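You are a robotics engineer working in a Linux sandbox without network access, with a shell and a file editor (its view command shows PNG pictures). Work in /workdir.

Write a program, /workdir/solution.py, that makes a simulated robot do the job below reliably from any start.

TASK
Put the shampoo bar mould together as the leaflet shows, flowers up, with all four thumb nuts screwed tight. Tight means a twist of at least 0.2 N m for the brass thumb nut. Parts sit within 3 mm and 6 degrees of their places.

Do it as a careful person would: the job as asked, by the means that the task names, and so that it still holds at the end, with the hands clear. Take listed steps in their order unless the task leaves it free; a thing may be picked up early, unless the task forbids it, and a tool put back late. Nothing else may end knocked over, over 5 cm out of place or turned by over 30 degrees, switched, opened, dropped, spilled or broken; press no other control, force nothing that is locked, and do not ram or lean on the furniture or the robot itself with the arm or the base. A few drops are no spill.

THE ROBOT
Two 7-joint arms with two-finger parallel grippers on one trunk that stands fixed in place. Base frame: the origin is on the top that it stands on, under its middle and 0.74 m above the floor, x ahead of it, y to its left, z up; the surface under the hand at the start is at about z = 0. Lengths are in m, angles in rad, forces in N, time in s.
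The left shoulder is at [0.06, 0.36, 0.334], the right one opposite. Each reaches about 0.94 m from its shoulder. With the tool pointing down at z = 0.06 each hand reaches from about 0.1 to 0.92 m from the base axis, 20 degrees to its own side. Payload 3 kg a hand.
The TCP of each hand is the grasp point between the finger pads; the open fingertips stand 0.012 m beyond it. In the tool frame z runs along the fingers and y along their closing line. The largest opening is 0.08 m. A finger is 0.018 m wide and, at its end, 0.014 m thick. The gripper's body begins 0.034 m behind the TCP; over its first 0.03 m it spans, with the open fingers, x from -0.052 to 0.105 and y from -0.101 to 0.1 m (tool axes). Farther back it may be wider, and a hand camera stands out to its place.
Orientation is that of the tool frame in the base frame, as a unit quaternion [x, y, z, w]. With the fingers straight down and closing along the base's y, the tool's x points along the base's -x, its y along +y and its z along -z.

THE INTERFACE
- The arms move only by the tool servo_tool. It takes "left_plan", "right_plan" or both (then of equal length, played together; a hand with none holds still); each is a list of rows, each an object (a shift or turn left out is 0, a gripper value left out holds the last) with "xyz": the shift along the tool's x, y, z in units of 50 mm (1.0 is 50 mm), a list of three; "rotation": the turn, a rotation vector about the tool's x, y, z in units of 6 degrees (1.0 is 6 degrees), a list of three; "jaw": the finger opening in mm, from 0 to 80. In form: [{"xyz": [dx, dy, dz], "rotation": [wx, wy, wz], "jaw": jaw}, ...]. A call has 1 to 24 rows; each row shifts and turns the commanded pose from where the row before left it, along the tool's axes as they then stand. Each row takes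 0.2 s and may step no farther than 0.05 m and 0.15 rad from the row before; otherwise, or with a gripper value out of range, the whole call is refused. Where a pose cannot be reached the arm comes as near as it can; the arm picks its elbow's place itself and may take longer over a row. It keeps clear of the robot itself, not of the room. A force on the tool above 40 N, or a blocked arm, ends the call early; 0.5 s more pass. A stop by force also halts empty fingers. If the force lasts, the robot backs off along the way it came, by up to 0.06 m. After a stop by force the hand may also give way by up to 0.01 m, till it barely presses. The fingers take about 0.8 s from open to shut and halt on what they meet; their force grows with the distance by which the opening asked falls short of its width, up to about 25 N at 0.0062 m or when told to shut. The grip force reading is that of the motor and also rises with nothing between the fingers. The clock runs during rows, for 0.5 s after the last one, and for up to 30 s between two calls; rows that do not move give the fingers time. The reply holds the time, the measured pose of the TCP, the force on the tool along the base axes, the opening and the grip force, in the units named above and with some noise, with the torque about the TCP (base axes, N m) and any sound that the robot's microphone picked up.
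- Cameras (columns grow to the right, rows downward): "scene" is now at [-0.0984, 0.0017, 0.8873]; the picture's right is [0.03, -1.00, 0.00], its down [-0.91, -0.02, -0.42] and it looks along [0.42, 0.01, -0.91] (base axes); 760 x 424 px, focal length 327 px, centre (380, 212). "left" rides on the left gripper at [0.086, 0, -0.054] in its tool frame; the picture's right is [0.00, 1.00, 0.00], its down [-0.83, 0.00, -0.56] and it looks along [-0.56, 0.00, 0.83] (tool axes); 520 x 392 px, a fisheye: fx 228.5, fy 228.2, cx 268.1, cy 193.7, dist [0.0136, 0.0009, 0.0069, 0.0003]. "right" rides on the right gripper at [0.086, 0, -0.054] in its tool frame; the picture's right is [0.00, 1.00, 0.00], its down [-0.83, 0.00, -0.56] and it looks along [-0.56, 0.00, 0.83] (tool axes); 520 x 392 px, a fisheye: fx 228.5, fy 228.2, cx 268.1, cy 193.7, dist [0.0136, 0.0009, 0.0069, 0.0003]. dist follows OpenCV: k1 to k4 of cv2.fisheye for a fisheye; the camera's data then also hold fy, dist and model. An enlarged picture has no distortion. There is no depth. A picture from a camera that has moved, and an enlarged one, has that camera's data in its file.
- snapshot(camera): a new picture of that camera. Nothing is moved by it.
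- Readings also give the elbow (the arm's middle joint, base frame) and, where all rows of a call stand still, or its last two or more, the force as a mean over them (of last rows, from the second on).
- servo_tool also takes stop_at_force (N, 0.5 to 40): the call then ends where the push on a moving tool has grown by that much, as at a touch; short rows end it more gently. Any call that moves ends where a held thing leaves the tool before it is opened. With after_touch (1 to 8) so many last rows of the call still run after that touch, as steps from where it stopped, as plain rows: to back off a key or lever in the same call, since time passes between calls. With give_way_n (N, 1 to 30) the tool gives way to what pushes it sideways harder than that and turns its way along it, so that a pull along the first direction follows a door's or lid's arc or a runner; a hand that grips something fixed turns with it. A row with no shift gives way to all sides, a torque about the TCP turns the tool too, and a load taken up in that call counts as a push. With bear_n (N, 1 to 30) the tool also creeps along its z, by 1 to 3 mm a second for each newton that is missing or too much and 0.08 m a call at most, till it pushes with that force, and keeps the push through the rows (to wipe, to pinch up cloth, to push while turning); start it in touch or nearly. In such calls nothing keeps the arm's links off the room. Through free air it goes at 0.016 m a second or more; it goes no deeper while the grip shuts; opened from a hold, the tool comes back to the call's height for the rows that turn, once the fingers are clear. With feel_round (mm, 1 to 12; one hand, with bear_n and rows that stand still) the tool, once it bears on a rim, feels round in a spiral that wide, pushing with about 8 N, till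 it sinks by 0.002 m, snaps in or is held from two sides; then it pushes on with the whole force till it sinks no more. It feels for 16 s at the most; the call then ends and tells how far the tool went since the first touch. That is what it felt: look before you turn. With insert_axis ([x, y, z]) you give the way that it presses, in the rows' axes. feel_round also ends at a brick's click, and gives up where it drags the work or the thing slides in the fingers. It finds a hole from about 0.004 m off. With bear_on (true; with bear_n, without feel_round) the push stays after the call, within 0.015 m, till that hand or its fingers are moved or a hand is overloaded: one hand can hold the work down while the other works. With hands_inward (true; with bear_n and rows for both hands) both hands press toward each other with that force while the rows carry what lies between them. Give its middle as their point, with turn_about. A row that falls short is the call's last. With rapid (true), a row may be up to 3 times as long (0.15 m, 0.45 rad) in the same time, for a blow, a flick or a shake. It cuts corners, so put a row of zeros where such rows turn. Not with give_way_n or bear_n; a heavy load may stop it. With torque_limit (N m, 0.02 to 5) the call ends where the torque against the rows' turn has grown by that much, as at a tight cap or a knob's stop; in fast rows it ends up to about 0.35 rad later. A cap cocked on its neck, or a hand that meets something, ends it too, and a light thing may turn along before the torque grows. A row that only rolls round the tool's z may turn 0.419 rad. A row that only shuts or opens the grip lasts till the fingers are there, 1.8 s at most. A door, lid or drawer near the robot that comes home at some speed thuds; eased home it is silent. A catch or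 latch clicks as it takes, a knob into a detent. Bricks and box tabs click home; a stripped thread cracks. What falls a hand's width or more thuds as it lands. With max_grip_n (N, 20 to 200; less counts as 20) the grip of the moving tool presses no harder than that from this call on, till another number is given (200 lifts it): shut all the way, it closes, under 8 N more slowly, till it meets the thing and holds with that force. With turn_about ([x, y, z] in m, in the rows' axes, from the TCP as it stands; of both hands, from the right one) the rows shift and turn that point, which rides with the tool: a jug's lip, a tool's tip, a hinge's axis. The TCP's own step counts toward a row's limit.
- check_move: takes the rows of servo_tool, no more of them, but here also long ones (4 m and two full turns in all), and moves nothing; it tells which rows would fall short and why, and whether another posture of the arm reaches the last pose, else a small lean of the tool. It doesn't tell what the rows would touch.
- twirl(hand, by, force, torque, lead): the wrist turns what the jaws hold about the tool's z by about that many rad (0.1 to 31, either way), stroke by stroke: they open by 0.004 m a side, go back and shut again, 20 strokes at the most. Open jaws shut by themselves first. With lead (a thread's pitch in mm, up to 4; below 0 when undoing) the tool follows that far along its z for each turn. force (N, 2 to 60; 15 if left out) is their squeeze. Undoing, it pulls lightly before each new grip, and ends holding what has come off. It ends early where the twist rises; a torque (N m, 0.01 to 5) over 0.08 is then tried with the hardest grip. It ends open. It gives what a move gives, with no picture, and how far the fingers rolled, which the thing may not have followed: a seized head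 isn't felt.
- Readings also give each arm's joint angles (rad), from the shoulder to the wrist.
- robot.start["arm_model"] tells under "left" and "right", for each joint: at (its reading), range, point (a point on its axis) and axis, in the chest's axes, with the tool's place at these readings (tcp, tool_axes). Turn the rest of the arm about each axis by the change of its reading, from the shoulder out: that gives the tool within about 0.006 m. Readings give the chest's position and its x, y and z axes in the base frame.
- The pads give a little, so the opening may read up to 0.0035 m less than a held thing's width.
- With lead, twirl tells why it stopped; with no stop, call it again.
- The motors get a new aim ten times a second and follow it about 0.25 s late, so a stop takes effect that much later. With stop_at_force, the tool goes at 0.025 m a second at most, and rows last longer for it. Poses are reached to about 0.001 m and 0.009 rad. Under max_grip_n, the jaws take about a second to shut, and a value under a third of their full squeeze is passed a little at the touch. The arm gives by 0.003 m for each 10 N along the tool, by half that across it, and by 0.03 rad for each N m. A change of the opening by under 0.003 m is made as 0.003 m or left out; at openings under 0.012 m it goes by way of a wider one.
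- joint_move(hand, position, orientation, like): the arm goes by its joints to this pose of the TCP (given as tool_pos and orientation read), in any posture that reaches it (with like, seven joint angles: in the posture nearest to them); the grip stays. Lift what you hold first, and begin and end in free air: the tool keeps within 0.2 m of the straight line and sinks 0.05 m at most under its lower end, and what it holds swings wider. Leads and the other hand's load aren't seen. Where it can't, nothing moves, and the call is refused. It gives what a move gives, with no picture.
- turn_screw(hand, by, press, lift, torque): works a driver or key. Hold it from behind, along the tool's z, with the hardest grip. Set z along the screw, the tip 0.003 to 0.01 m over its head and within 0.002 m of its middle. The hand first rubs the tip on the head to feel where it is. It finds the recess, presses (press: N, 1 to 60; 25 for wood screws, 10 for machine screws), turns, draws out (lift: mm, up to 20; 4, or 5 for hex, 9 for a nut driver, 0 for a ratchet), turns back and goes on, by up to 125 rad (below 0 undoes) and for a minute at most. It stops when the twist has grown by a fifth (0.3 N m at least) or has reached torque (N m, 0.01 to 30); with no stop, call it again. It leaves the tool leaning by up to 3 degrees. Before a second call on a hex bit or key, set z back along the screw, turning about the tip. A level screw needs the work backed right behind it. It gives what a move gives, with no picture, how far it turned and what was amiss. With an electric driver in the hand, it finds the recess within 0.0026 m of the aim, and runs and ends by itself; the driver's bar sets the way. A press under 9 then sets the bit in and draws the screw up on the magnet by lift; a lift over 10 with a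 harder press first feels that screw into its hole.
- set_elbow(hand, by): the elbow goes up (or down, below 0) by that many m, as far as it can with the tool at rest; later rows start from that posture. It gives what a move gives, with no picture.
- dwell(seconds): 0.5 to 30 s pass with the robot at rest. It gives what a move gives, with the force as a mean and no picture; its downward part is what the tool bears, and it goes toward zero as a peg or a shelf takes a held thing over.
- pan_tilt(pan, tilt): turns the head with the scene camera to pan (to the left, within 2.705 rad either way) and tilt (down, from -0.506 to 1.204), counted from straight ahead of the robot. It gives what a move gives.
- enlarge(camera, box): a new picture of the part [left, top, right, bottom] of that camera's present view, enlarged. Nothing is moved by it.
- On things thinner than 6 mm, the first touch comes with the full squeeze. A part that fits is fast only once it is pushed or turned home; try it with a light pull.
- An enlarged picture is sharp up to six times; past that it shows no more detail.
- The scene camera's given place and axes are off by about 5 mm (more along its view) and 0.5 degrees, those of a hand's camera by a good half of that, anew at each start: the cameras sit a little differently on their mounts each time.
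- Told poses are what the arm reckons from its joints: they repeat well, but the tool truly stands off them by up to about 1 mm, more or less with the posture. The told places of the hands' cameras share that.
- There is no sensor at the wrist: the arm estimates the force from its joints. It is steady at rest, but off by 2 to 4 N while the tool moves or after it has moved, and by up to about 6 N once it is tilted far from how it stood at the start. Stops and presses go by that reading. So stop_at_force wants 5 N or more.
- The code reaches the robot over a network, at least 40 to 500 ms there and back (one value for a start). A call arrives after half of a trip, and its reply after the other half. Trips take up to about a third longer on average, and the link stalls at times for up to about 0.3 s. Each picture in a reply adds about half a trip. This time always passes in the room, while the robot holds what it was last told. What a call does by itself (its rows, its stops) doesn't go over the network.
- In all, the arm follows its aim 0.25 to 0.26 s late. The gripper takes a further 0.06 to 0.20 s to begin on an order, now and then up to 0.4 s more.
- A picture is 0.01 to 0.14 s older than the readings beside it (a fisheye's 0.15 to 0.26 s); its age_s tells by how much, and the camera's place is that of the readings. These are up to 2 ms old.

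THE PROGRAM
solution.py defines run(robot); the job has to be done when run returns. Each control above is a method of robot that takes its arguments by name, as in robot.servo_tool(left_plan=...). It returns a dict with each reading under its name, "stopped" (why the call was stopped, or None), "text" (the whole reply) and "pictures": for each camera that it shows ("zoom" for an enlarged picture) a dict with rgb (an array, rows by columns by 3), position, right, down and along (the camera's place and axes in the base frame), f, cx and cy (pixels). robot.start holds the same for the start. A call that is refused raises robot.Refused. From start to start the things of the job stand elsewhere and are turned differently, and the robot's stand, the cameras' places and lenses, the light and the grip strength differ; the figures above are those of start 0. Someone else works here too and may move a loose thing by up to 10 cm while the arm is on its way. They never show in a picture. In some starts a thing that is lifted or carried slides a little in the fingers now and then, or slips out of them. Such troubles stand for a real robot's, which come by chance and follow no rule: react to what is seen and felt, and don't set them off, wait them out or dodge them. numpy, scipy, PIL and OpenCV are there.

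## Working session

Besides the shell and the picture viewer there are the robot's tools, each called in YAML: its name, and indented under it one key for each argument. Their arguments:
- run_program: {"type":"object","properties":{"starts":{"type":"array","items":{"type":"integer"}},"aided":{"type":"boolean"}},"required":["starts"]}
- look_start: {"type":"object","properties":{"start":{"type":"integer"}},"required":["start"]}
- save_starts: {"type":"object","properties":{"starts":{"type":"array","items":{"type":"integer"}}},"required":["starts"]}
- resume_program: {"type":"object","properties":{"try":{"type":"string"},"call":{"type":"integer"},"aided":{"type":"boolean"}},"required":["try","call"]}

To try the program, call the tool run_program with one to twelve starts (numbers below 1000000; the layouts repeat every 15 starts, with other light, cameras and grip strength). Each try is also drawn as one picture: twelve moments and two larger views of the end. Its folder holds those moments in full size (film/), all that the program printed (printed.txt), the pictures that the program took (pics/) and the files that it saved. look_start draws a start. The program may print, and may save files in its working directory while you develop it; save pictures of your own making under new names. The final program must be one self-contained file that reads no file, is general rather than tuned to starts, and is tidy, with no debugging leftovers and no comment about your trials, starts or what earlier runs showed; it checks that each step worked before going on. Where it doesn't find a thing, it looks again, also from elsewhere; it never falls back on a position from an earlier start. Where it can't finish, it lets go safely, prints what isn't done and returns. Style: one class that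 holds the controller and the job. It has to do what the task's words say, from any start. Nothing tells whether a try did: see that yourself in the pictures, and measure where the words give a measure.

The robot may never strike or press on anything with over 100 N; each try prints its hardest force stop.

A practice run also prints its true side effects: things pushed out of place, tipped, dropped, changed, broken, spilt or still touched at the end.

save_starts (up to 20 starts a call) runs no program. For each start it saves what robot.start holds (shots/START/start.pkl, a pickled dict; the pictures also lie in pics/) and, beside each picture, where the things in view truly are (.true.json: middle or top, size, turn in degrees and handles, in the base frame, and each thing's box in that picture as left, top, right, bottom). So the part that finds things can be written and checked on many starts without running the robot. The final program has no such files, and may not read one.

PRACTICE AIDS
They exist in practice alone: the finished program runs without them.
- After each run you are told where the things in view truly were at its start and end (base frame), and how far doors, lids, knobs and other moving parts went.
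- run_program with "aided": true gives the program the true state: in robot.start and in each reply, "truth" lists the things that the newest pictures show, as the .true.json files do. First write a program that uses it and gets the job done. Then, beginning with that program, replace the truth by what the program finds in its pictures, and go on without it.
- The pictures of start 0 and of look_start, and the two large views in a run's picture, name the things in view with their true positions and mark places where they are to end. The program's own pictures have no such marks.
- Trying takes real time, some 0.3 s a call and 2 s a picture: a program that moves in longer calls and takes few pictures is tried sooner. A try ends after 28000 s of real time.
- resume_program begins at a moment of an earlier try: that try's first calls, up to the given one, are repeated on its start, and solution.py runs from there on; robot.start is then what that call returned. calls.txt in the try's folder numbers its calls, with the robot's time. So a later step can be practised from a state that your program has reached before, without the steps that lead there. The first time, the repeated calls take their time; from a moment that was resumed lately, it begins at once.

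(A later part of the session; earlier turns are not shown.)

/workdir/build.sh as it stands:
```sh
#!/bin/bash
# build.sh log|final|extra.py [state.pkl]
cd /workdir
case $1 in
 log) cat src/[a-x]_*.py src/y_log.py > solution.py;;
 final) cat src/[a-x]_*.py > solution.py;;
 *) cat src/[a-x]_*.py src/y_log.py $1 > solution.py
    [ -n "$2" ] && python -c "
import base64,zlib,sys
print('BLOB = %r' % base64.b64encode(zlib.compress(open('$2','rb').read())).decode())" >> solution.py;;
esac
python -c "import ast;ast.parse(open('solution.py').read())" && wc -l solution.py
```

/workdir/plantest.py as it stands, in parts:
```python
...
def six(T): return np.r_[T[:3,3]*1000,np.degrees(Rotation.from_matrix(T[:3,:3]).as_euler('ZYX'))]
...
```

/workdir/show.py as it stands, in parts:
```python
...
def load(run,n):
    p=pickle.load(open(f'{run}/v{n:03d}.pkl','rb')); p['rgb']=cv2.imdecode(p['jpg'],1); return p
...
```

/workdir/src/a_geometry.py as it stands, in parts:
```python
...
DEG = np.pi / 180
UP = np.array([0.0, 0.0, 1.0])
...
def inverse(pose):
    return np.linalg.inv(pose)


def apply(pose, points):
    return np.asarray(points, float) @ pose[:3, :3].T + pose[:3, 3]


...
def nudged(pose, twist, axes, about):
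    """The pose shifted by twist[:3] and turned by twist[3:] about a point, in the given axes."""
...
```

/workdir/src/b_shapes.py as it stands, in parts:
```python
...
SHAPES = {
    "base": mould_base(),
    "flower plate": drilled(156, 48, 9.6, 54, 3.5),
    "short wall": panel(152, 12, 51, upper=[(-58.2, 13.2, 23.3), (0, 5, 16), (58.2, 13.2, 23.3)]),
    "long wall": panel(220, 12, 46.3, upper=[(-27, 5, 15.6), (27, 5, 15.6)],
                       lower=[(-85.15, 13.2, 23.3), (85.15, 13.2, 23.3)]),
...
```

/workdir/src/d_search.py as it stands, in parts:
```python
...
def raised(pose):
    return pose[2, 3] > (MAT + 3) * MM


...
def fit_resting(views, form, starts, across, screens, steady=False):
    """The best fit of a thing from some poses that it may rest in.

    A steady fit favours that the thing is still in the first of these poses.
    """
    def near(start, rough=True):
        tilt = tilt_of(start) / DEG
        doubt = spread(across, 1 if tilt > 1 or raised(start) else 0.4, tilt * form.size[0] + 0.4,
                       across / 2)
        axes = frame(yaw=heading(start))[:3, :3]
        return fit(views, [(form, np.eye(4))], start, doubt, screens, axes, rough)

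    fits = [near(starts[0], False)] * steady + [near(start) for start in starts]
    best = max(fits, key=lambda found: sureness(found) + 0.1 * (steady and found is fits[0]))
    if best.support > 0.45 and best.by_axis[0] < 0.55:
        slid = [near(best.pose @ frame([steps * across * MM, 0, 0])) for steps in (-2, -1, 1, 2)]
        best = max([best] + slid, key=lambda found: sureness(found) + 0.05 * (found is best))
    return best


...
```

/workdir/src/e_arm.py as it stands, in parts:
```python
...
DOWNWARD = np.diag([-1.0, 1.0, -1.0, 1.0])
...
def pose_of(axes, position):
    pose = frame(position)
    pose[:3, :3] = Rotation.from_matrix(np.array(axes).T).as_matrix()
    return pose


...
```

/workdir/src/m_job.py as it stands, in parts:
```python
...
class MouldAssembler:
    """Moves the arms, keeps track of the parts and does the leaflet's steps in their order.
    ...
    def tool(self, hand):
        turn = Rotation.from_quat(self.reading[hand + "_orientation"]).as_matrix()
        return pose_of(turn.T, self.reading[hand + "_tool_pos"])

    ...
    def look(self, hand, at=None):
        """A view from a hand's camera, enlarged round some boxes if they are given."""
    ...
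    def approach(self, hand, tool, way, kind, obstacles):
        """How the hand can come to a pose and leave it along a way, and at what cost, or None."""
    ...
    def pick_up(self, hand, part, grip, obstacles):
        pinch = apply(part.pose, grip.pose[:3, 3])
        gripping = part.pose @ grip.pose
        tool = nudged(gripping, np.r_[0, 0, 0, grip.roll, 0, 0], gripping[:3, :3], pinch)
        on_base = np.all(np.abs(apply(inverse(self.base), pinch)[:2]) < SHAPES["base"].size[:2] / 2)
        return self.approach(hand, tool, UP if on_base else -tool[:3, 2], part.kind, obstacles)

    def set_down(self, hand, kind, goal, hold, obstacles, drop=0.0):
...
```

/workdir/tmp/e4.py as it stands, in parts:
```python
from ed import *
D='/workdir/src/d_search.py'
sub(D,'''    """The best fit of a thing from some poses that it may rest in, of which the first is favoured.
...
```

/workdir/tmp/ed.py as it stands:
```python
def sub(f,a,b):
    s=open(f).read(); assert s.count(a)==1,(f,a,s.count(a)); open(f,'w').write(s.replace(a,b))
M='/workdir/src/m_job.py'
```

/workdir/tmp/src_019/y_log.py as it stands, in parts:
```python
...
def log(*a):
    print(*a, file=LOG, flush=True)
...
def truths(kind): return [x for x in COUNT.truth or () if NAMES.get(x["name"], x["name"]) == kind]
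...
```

```bash
cd /workdir && cat tmp/p1.txt; grep -v "find_part\|find_base" runs/021_start135/log.txt | cut -c1-210 | head -90
```

```text
106 missing ['thumb nut'] [] 17.0s
107 missing [] [] 13.0s
108 missing [] [] 8.7s
109 missing [] ['thumb nut [ 2.5  0.4 -0.7] tilt 25/38 at [ 196. -169.]'] 8.9s
111 missing ['clamp bar'] ['flower plate [ 1.7 -6.3  0.1] tilt 1/0 at [ 426. -142.]', 'flower plate [ 1.7 -4.9  0.2] tilt 1/0 at [
112 missing [] ['thumb nut [-0.2  1.7  2. ] tilt 0/16 at [ 311. -301.]', 'clamp bar [-1.2 -1.1  1.8] tilt 0/0 at [459. 510.]'] 9.1
113 missing ['thumb nut'] ['flower plate [-0.1  2.3 -0.1] tilt 0/0 at [ 428. -250.]', 'flower plate [-0.1  2.  -0. ] tilt 0/0 at [
114 missing [] [] 10.1s
115 missing [] ['thumb nut [-0.8  1.9  2. ] tilt 0/16 at [ 259. -401.]'] 12.8s
116 missing [] [] 10.1s
117 missing [] ['thumb nut [-0.9 -0.1 -2. ] tilt 27/16 at [ 200. -254.]'] 8.9s
119 missing [] ['thumb nut [-0.7  0.4 -1.8] tilt 25/15 at [ 199. -152.]', 'clamp bar [-1.5 -0.9  1.9] tilt 15/16 at [417. 517.]'] 
  1 122.1s joint l [534.  387.4 598.4  -2.4   4.4  -8.8] w 0.0 F [-0.3 -2.7  0.3] T [0.28, -0.12, -0.14]  
SURVEY missing []
      short wall [365.9 372.6   7.8   0.4  -0.    0.1] truth-est [ 2.1 -0.6  0.7] yaw -0.4 tilt 0
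      short wall [365.6 418.7   7.8   0.4   0.1   0.2] truth-est [ 2.4 -0.6  0.7] yaw -0.4 tilt 0
      long wall [366.5 280.5   7.9   0.4  -0.    0.2] truth-est [ 1.5 -0.4 -0.1] yaw -0.4 tilt 0
      long wall [366.2 326.5   7.9   0.3  -0.1   0.1] truth-est [ 1.8 -0.5 -0.1] yaw -0.3 tilt 0
      thumb nut [269.6 -46.4   8.3   0.   -0.   -0. ] truth-est [-0.6  1.4 -0.3] yaw -5.0 tilt 0
      thumb nut [ 122.2 -138.5    0.     0.    -0.    -0. ] truth-est [-1.2  2.5 -0. ] yaw 20.0 tilt 0
      thumb nut [ 242.8 -322.2    0.    -0.    -0.    -0. ] truth-est [-2.8  2.2 -0. ] yaw -72.0 tilt 0
      thumb nut [ 126.2 -243.7    0.    -0.    -0.    -0. ] truth-est [-1.2  2.7 -0. ] yaw 83.0 tilt 0
      clamp bar [ 309.  -151.1    8.2   90.4    0.    -0. ] truth-est [-1.   1.1 -0.2] yaw -0.4 tilt 0
      clamp bar [455.2 499.5   7.7 162.5   0.1  -0.1] truth-est [ 2.8 -1.5  0.3] yaw -0.5 tilt 0
      long divider [493.2 110.7   8.   90.4  -0.   -0.5] truth-est [ 0.  -0.7  0.1] yaw -0.4 tilt 0
      short divider [ 429.6 -205.6    8.2    0.4    0.1   -0.5] truth-est [-1.6  0.5  0.3] yaw -0.4 tilt 0
      short divider [ 429.9 -252.7    8.2    0.4    0.    -0.3] truth-est [-1.9  0.6  0.3] yaw -0.4 tilt 0
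      flower plate [394.7  46.7  32.5  35.    9.2   9.1] truth-est [-0.8  0.5  0.8] yaw -0.0 tilt 14
TAKE flower plate [394.7  46.7  32.5  35.    9.2   9.1] left grip [ 27.    0.   14.5 180.    0.    0. ] roll 0 cost 4.4 open 62/62 drop 0.0 goal [ 238.8 -170.7    8.4  -89.6   -0.    -0. ]
  7 142.2s joint l [ 432.6   59.2  210.3 -145.1   -9.4   -9. ] w 0.0 F [-0.1  0.1 -0.8] T [0.22, -0.15, 0.05]  
  8 143.9s servo l [ 433.2   59.3  101.  -145.    -9.2   -9.2] w 69.9 F [ 0.9 -0.1 -2.9] T [0.04, 0.09, 0.04]  
    fit#72 v5 measure_loose flower plate [395.8  47.5  33.8  34.9   9.1   9.8] d [ 1.3  0.   1.3  0.7 -0.1 -0.2] sup 0.90 sure 0.90 n 198 truth-est [-1.9 -0.2 -0.5] yaw 0.1 tilt 14
    fit#73 v5 measure_loose flower plate [395.8  47.5  33.8  34.9   9.1   9.8] d [ 1.3  0.   1.3  0.7 -0.1 -0.2] sup 0.90 sure 0.89 n 198 truth-est [-1.9 -0.2 -0.5] yaw 0.1 tilt 14
    fit#74 v5 measure_loose long divider [493.6 111.    7.9  90.4  -0.   -0.3] d [ 0.2 -0.4 -0.1  0.2  0.  -0. ] sup 0.88 sure 0.78 n 209 truth-est [-0.5 -1.   0.2] yaw -0.4 tilt 0
    fit#75 v5 measure_loose long divider [493.6 111.    7.9  90.4  -0.   -0.3] d [ 0.2 -0.4 -0.1  0.2  0.  -0. ] sup 0.87 sure 0.78 n 209 truth-est [-0.5 -1.   0.2] yaw -0.4 tilt 0
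  10 146.4s servo l [ 426.5   60.7   68.1 -144.9   -8.9   -9.7] w 61.9 F [-1.4 -1.6 -0.1] T [0.26, -0.17, 0.04]  
    fit#76 v6 measure_loose flower plate [395.7  47.6  33.4  35.    9.1  10.4] d [-0.1  0.2 -0.4  0.6  0.  -0.1] sup 0.90 sure 0.89 n 202 truth-est [-1.8 -0.3 -0. ] yaw 0.0 tilt 14
    fit#77 v6 measure_loose flower plate [395.7  47.6  33.4  35.    9.1  10.4] d [-0.1  0.2 -0.4  0.6  0.  -0.1] sup 0.90 sure 0.89 n 202 truth-est [-1.8 -0.3 -0. ] yaw 0.0 tilt 14
    fit#78 v6 measure_loose flower plate [395.7  47.6  33.3  35.    9.1  10.5] d [-0.1  0.1  1.6  0.3 -0.2 -0. ] sup 0.90 sure 0.89 n 202 truth-est [-1.8 -0.3  0. ] yaw 0.0 tilt 14
  12 149.3s servo l [ 420.3   61.7   43.3 -145.1   -9.   -10.2] w 61.9 F [ 1.2 -1.5 -1. ] T [0.26, 0.09, 0.14] {'stop_at_force': 8} 
  13 151.2s servo l [ 420.2   61.7   43.3 -145.2   -9.1  -10.2] w 47.9 F [ 1.2 -1.4 -0.8] T [0.26, 0.11, 0.13]  
  14 152.7s servo l [ 423.2   62.3   56.9 -145.5   -9.   -10.3] w 47.9 F [-4.1  2.1 -2.6] T [0.22, -0.29, -0.43] {'stop_at_force': 15} 
  15 154.0s servo l [ 433.8   59.4  101.4 -145.5   -9.1  -10.2] w 47.9 F [-1.4 -0.6 -1.5] T [0.28, 0.02, -0.41]  
  16 155.4s servo l [ 433.9   59.1  210.5 -145.1   -9.1  -10.2] w 47.9 F [-0.1 -0.9 -2.4] T [0.19, -0.12, -0.02]  
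  17 158.4s joint l [ 239.  -197.5  209.5   90.3    0.2    0.2] w 47.9 F [ 1.  -1.  -1.2] T [0.17, 0.01, 0.06]  
  18 160.3s servo l [ 238.7 -197.9   62.6   90.3    0.2    0.1] w 47.9 F [-1.1 -0.2 -2.3] T [0.17, -0.31, 0.15]  
    fit#79 v7 measure_held flower plate [ 238.6 -171.7   45.3  -89.3   -4.    -0. ] d [ 0.7 -0.2  2.7  0.1  3.8 -0.2] sup 0.85 sure 0.77 n 169 truth-est [-0.6  0.4 -0.1] yaw -0.7 tilt 4
    fit#80 v7 measure_held flower plate [ 238.6 -171.7   45.3  -89.3   -4.    -0. ] d [ 0.7 -0.2  2.7  0.1  3.8 -0.2] sup 0.85 sure 0.77 n 169 truth-est [-0.6  0.4 -0.1] yaw -0.7 tilt 4
  20 162.2s servo l [ 238.4 -198.    35.6   89.9   -3.6    0.1] w 47.9 F [-2.3 -2.4 -1.9] T [0.35, -0.3, 0.02]  
  21 163.9s servo l [ 238.8 -197.9   24.2   90.    -3.6    0.1] w 47.9 F [-0.4 -0.5 -2.1] T [0.06, -0.19, 0.11] {'stop_at_force': 6} 
  22 165.1s servo l [ 238.7 -197.7   22.8   89.9   -3.6    0.1] w 61.6 F [-1.1 -1.  -1.2] T [0.17, -0.34, 0.1]  
  23 166.8s servo l [ 239.1 -198.2   83.3   90.    -3.6    0.1] w 61.6 F [-0.4 -0.6 -1.5] T [0.13, -0.14, 0.03]  
TAKE flower plate [ 238.8 -170.7    8.2  -89.6    0.     0. ] left grip [  0.   0.  17. 180.   0.   0.] roll 0 cost 6.9 open 62/53 drop 6.0 goal [312.8 130.1  27.3 -13.1  -0.1  -0.1]
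  24 169.6s servo l [ 238.4 -197.8  210.2   90.    -3.6    0.1] w 61.6 F [-1.6 -1.1 -1.7] T [0.31, -0.19, -0.16]  
  25 170.9s joint l [ 238.8 -170.7  209.6   90.3   -0.     0.2] w 61.6 F [-0.2 -1.6 -1.4] T [0.36, -0.22, -0.02]  
  26 172.8s servo l [ 238.9 -170.9   84.8   90.3   -0.1    0.1] w 69.5 F [ 0.5 -0.5  0.2] T [0.2, -0.1, 0.14]  
    fit#81 v8 measure_loose flower plate [ 239.  -170.5    8.8  -89.8   -0.3    0. ] d [-0.3  0.2  0.6  0.  -0.3 -0.2] sup 0.97 sure 0.96 n 167 truth-est [-1.   0.4 -0.6] yaw -0.2 tilt 0
    fit#82 v8 measure_loose flower plate [ 239.  -170.5    8.8  -89.8   -0.3    0. ] d [-0.3  0.2  0.6  0.  -0.3 -0.2] sup 0.97 sure 0.96 n 167 truth-est [-1.   0.4 -0.6] yaw -0.2 tilt 0
    fit#83 v8 measure_loose thumb nut [269.1 -46.    8.3   0.   -0.    0. ] d [-0.6  0.4  0.   0.1 -0.   0. ] sup 0.66 sure 0.50 n 25 truth-est [-0.1  1.  -0.3] yaw -5.0 tilt 0
    fit#84 v8 measure_loose thumb nut [269.  -46.    8.3   0.   -0.    0. ] d [-0.6  0.4  0.   0.1 -0.   0. ] sup 0.68 sure 0.52 n 25 truth-est [-0.   1.  -0.3] yaw -5.0 tilt 0
    fit#85 v8 measure_loose clamp bar [ 308.9 -149.4    7.8   90.6   -0.2   -0.3] d [ 1.7  0.  -0.4 -0.3 -0.2  0.2] sup 0.89 sure 0.83 n 221 truth-est [-0.9 -0.5  0.2] yaw -0.6 tilt 0
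    fit#86 v8 measure_loose clamp bar [ 308.9 -149.4    7.8   90.6   -0.2   -0.3] d [ 1.7  0.  -0.4 -0.3 -0.2  0.2] sup 0.89 sure 0.83 n 221 truth-est [-0.9 -0.6  0.2] yaw -0.6 tilt 0
  28 175.3s servo l [ 239.4 -169.7   50.7   90.3    0.2    0.1] w 61.6 F [ 0.7 -0.7  1.2] T [0.13, -0.03, 0.09]  
    fit#87 v9 measure_loose flower plate [ 239.1 -170.6    8.7  -89.8   -0.2    0. ] d [ 0.1  0.1 -0.1 -0.   0.1 -0. ] sup 0.94 sure 0.91 n 222 truth-est [-1.1  0.6 -0.5] yaw -0.2 tilt 0
    fit#88 v9 measure_loose flower plate [ 239.1 -170.6    8.7  -89.8   -0.2    0. ] d [ 0.1  0.1 -0.1 -0.   0.1 -0. ] sup 0.94 sure 0.91 n 222 truth-est [-1.1  0.6 -0.5] yaw -0.2 tilt 0
  30 178.1s servo l [ 239.7 -170.    25.7   90.3    0.2    0.1] w 61.6 F [-0.8 -2.2 -2. ] T [0.33, -0.1, 0.01] {'stop_at_force': 8} 
  31 180.2s servo l [ 239.7 -169.9   25.7   90.3    0.4    0.1] w 47.5 F [-0.6 -2.4 -1.9] T [0.27, -0.06, 0.01]  
  32 181.9s servo l [ 238.9 -170.    40.4   90.3    0.4    0.1] w 47.5 F [-0.1 -0.9 -2. ] T [0.15, -0.06, -0.05] {'stop_at_force': 15} 
  33 183.1s servo l [ 238.6 -169.9   85.5   90.2    0.3    0.2] w 47.5 F [ 1.9  0.1 -1.7] T [0.12, 0.08, -0.08]  
  34 184.6s servo l [ 239.  -169.5  209.3   90.3    0.2    0. ] w 47.5 F [ 0.8 -1.  -1.8] T [0.15, 0.03, 0.03]  
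  35 186.8s joint l [312.1 130.8 209.4 167.1   0.1   0.1] w 47.5 F [ 0.2 -1.7 -2.7] T [0.2, -0.14, 0.08]  
    fit#89 v10 measure_base base [312.2  97.9   8.1 -13.2   0.   -0. ] d [ 5.4 -5.8 -0.1 -0.   0.  -0.2] sup 0.91 sure 0.88 n 245 truth-est [-0.2  0.1 -0.1] yaw -0.8 tilt 0
    fit#90 v10 measure_held flower plate [312.6 130.9 192.3 -13.    0.2  -0.1] d [ 0.5 -0.2  0.1 -0.  -0.2 -0. ] sup 0.86 sure 0.85 n 201 truth-est [-0.6 -0.9 -0.1] yaw -0.0 tilt 0
    fit#91 v10 measure_held flower plate [312.6 130.9 192.3 -13.    0.2  -0.1] d [ 0.5 -0.2  0.1 -0.  -0.2 -0. ] sup 0.86 sure 0.85 n 201 truth-est [-0.6 -0.9 -0.1] yaw -0.0 tilt 0
  37 189.4s servo l [318.1 124.3  61.5 167.    0.1   0.1] w 47.5 F [-0.3 -0.2 -2.6] T [0.02, -0.1, 0.08]  
    fit#92 v11 measure_base base [312.4  98.1   8.3 -13.3  -0.   -0.1] d [ 0.3  0.2  0.1 -0.1 -0.  -0.1] sup 0.89 sure 0.87 n 349 truth-est [-0.4 -0.2 -0.3] yaw -0.7 tilt 0
    fit#93 v11 measure_held flower plate [318.7 124.4  44.4 -13.1   0.1   0. ] d [ 0.5 -0.2  0.1  0.  -0.2  0.1] sup 0.84 sure 0.72 n 201 truth-est [-0.7 -0.4 -0.2] yaw 0.1 tilt 0
    fit#94 v11 measure_held flower plate [318.7 124.4  44.4 -13.1   0.1   0. ] d [ 0.5 -0.2  0.1  0.  -0.2  0.1] sup 0.84 sure 0.72 n 201 truth-est [-0.7 -0.4 -0.2] yaw 0.1 tilt 0
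  39 191.1s servo l [318.2 124.3  58.8 167.    0.1   0.1] w 47.5 F [-0.9 -0.3 -0.6] T [0.16, -0.19, 0.16]  
  40 192.4s servo l [318.1 124.6  50.6 167.    0.1  -0. ] w 47.5 F [-0.5  0.6 -1. ] T [0.13, -0.1, 0.15] {'stop_at_force': 9} 
    fit#95 v12 measure_base base [312.6  98.4   8.2 -13.4  -0.   -0.2] d [ 0.1  0.3  0.  -0.2  0.  -0.1] sup 0.90 sure 0.90 n 322 truth-est [-0.6 -0.6 -0.2] yaw -0.6 tilt 0
    fit#96 v12 measure_held flower plate [318.6 124.7  33.6 -13.    0.1   0. ] d [ 0.5 -0.2  0.   0.  -0.1  0. ] sup 0.86 sure 0.75 n 201 truth-est [-0.6 -0.7 -0.4] yaw 0.0 tilt 0
    fit#97 v12 measure_held flower plate [318.6 124.7  33.6 -13.    0.1   0. ] d [ 0.5 -0.2  0.   0.  -0.1  0. ] sup 0.86 sure 0.75 n 201 truth-est [-0.6 -0.7 -0.4] yaw 0.0 tilt 0
  42 194.3s servo l [318.2 124.5  50.8 167.    0.1  -0. ] w 62.3 F [-0.5  1.6 -0.4] T [0.06, -0.05, 0.16]  
  43 196.0s servo l [317.9 124.3 110.8 167.    0.1   0.1] w 62.3 F [-1.2 -0.4 -1.1] T [0.03, -0.14, -0.06]  
    fit#98 v13 measure_base base [312.6  97.6   8.3 -13.2  -0.1   0.1] d [ 0.1 -0.8  0.1  0.  -0.1  0.1] sup 0.90 sure 0.87 n 558 truth-est [-0.6  0.5 -0.3] yaw -0.8 tilt 0
    fit#99 v13 measure_seated flower plate [319.1 124.3  28.9 -13.   -0.6  -0.2] d [ 0.3  0.5 -0.1 -0.4 -0.4  0.2] sup 0.94 sure 0.90 n 167 truth-est [-1.  -0.3 -0.7] yaw 0.0 tilt 0
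    proud 1.8
DONE fill flower plate fitted 2 call 44 t 196 real 341 s
TAKE short wall [365.9 372.6   7.8   0.4  -0.    0.1] right grip [ 0.  0. 45.  0.  0.  0.] roll 0 cost 3.2 open 26/26 drop 0.0 goal [ 229.7  117.    22.7 -103.2    0.1    0.1]
  45 199.2s servo l [317.6 124.5 209.5 167.    0.1   0.1] w 62.3 F [ 1.9  0.5 -0.5] T [0.08, 0.03, -0.13]  
  46 203.8s joint l [533.7 387.  598.   -2.3   4.3  -8.9] w 62.3 F [ 1.3 -0.5 -1.4] T [0.16, 0.06, -0.05]  
  47 206.3s joint r [330.   -0.1 300.1  19.9   0.2   0. ] w 57.8 F [ 0.5 -1.4  1. ] T [0.26, -0.01, 0.01]  
  48 210.1s joint r [365.9 372.5 210.1   0.5  -0.    0.2] w 57.8 F [0.6 0.2 0.5] T [0.03, -0.01, 0.18]  
  49 211.7s servo r [365.8 372.2 112.6   0.5   0.1   0.2] w 33.8 F [ 0.3 -1.5 -0.3] T [0.25, -0.07, 0.02]  
    fit#100 v14 measure_loose short wall [367.5 371.4   7.8   0.3   0.    0.1] d [ 1.5 -1.3 -0.  -0.   0.  -0. ] sup 0.60 sure 0.49 n 193 truth-est [0.5 0.7 0.7] yaw -0.3 tilt 0
    fit#101 v14 measure_loose short wall [367.5 371.4   7.8   0.3   0.    0.1] d [ 1.5 -1.3 -0.  -0.   0.  -0. ] sup 0.60 sure 0.49 n 193 truth-est [0.5 0.7 0.7] yaw -0.3 tilt 0
    fit#102 v14 measure_loose short wall [367.4 371.3   7.8   0.3   0.    0. ] d [10. -0.  0. -0.  0. -0.] sup 0.60 sure 0.49 n 192 truth-est [0.6 0.7 0.7] yaw -0.3 tilt 0
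    fit#103 v14 measure_loose short wall [367.4 371.3   7.8   0.3   0.    0. ] d [ 5. -0. -0. -0.  0.  0.] sup 0.60 sure 0.49 n 192 truth-est [0.5 0.7 0.7] yaw -0.3 tilt 0
    fit#104 v14 measure_loose short wall [367.5 371.3   7.8   0.3   0.    0. ] d [-5. -0. -0. -0.  0.  0.] sup 0.60 sure 0.49 n 192 truth-est [0.5 0.7 0.7] yaw -0.3 tilt 0
    fit#105 v14 measure_loose short wall [367.5 371.3   7.8   0.3  -0.    0. ] d [-10.  -0.  -0.  -0.  -0.  -0.] sup 0.60 sure 0.50 n 193 truth-est [0.5 0.7 0.7] yaw -0.3 tilt 0
    fit#106 v14 measure_loose short wall [367.4 417.5   7.5   0.3   0.    0.3] d [ 1.8 -1.2 -0.3  0.1 -0.1 -0.1] sup 0.53 sure 0.51 n 248 truth-est [0.6 0.6 1. ] yaw -0.3 tilt 0
```

```bash
cd /workdir && export PYTHONPATH=$PYTHONPATH:.:tmp && cat > tmp/e6.py <<'EOF'
from ed import *
D='/workdir/src/d_search.py'
sub(D,'''    fits = [near(starts[0], False)] * steady + [near(start) for start in starts]
''','''    fits = ([near(starts[0], rough=False)] if steady else []) + [near(start) for start in starts]
''')
sub(M,'''        on_base = np.all(np.abs(apply(inverse(self.base), pinch)[:2]) < SHAPES["base"].size[:2] / 2)
        return self.approach(hand, tool, UP if on_base else -tool[:3, 2], part.kind, obstacles)
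''','''        return self.approach(hand, tool, UP if raised(part.pose) else -tool[:3, 2], part.kind, obstacles)
''')
EOF
python tmp/e6.py; cat > tmp/nutlog.py <<'EOF'

def tell(job, tag, hand):
    job.look(hand)
    c = job.tool(hand)[:3, 3]
    n = min(truths("thumb nut"), key=lambda x: np.linalg.norm(x["centre"] - c), default=None)
    b = min(truths("clamp bar"), key=lambda x: np.linalg.norm(x["centre"] - c), default=None)
    if n and b: log("##", "%s t %.0f nut %s %s %s bar %s %s base %s" % (tag, job.reading["time"], n["centre"], n["yaw"], n["foot_top_z"], b["tilt"], b["foot_top_z"], [x["yaw"] for x in truths("base")]))

class NutLogged(Logged):
    def meets_twist(self, sweep):
        met = super().meets_twist(sweep)
        tell(self, "met" if met else "free", sweep.hand)
        return met
Job = NutLogged
EOF
cat > tmp/fake.py <<'EOF'
# exercise the rarely used branches with a fake robot
from dev import *
st=pickle.load(open('shots/0/start.pkl','rb'))
class R:
    start=st
    class Refused(Exception): pass
    def __init__(s): s.r=dict(st); s.n=0
    def servo_tool(s,**a):
        h='left' if 'left_plan' in a else 'right'; rows=a[h+'_plan']; assert 1<=len(rows)<=24,len(rows)
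        T=pose_of(Rotation.from_quat(s.r[h+'_orientation']).as_matrix().T,s.r[h+'_tool_pos']); stop=None
        for k,row in enumerate(rows):
            if 'torque_limit' in a and k>=s.n: stop='torque'; break
            w=np.array(row.get('rotation',[0,0,0]))*6*DEG; assert np.linalg.norm(w)<=0.419
            T=T@nudged(np.eye(4),np.r_[np.array(row.get('xyz',[0,0,0]))*0.05,w],np.eye(3),np.zeros(3))
        s.r={**s.r,h+'_tool_pos':T[:3,3].tolist(),h+'_orientation':Rotation.from_matrix(T[:3,:3]).as_quat().tolist(),'stopped':stop,'text':''}
        print(len(rows),six(T@DOWNWARD).round(1),stop)
        return s.r
for steps,n in ((10,0),(10,5),(10,30),(2,0),(2,30),(5,7)):
    r=R(); r.n=n; job=MouldAssembler(r); print(steps,n,job.meets_twist(Record(hand='left',steps=steps)))
EOF
python tmp/fake.py; python plantest.py 109; ./build.sh tmp/nutlog.py
```

```text
1 [603.4 170.7 293.2   0.    0.    0. ] None
18 [603.4 170.7 293.2   0.    0.    0. ] torque
14 [603.4 170.7 293.2   0.    0.    0. ] None
1 [603.4 170.7 293.2   0.   -0.   -0. ] None
10 0 True
1 [603.4 170.7 293.2   0.    0.    0. ] None
18 [603.4 170.7 293.2 -59.4   0.    0. ] torque
16 [603.4 170.7 293.2   0.    0.    0. ] None
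1 [603.4 170.7 293.2   0.   -0.   -0. ] None
10 5 True
1 [603.4 170.7 293.2   0.    0.    0. ] None
18 [603.4 170.7 293.2 146.    0.    0. ] None
14 [603.4 170.7 293.2   0.    0.    0. ] None
1 [603.4 170.7 293.2   0.   -0.   -0. ] None
10 30 False
1 [603.4 170.7 293.2   0.    0.    0. ] None
2 [603.4 170.7 293.2   0.    0.    0. ] torque
8 [603.4 170.7 293.2   0.    0.    0. ] None
1 [603.4 170.7 293.2   0.   -0.   -0. ] None
2 0 True
1 [603.4 170.7 293.2   0.    0.    0. ] None
2 [603.4 170.7 293.2 -23.8   0.    0. ] None
6 [603.4 170.7 293.2   0.    0.    0. ] None
1 [603.4 170.7 293.2   0.   -0.   -0. ] None
2 30 False
1 [603.4 170.7 293.2   0.    0.    0. ] None
8 [603.4 170.7 293.2 -83.2   0.    0. ] torque
10 [603.4 170.7 293.2   0.    0.    0. ] None
1 [603.4 170.7 293.2   0.   -0.   -0. ] None
5 7 True
109 missing [] err 2.6 9.3s
109 lo14:7.1 lo-42:10.7 l:3.0 lo14:2.8 l:1.9 l:0.3 lo-14r-6:8.3 lo-27:2.6 lo27:2.6 l:2.5 lo27:4.0 l:0.0 Tl10 STAGE[ 199. -169.]->[358. 271.]lp25:4.4 l:0.6 Tl10 STAGE[  58. -233.]->[358. 271.]rp45:17.3 r:0.0 Tr10 STAGE[71. 43.]->[358. 271.]lp15:9.9 l:0.7 Tl10 17.6s worst 2.5
1865 solution.py
```

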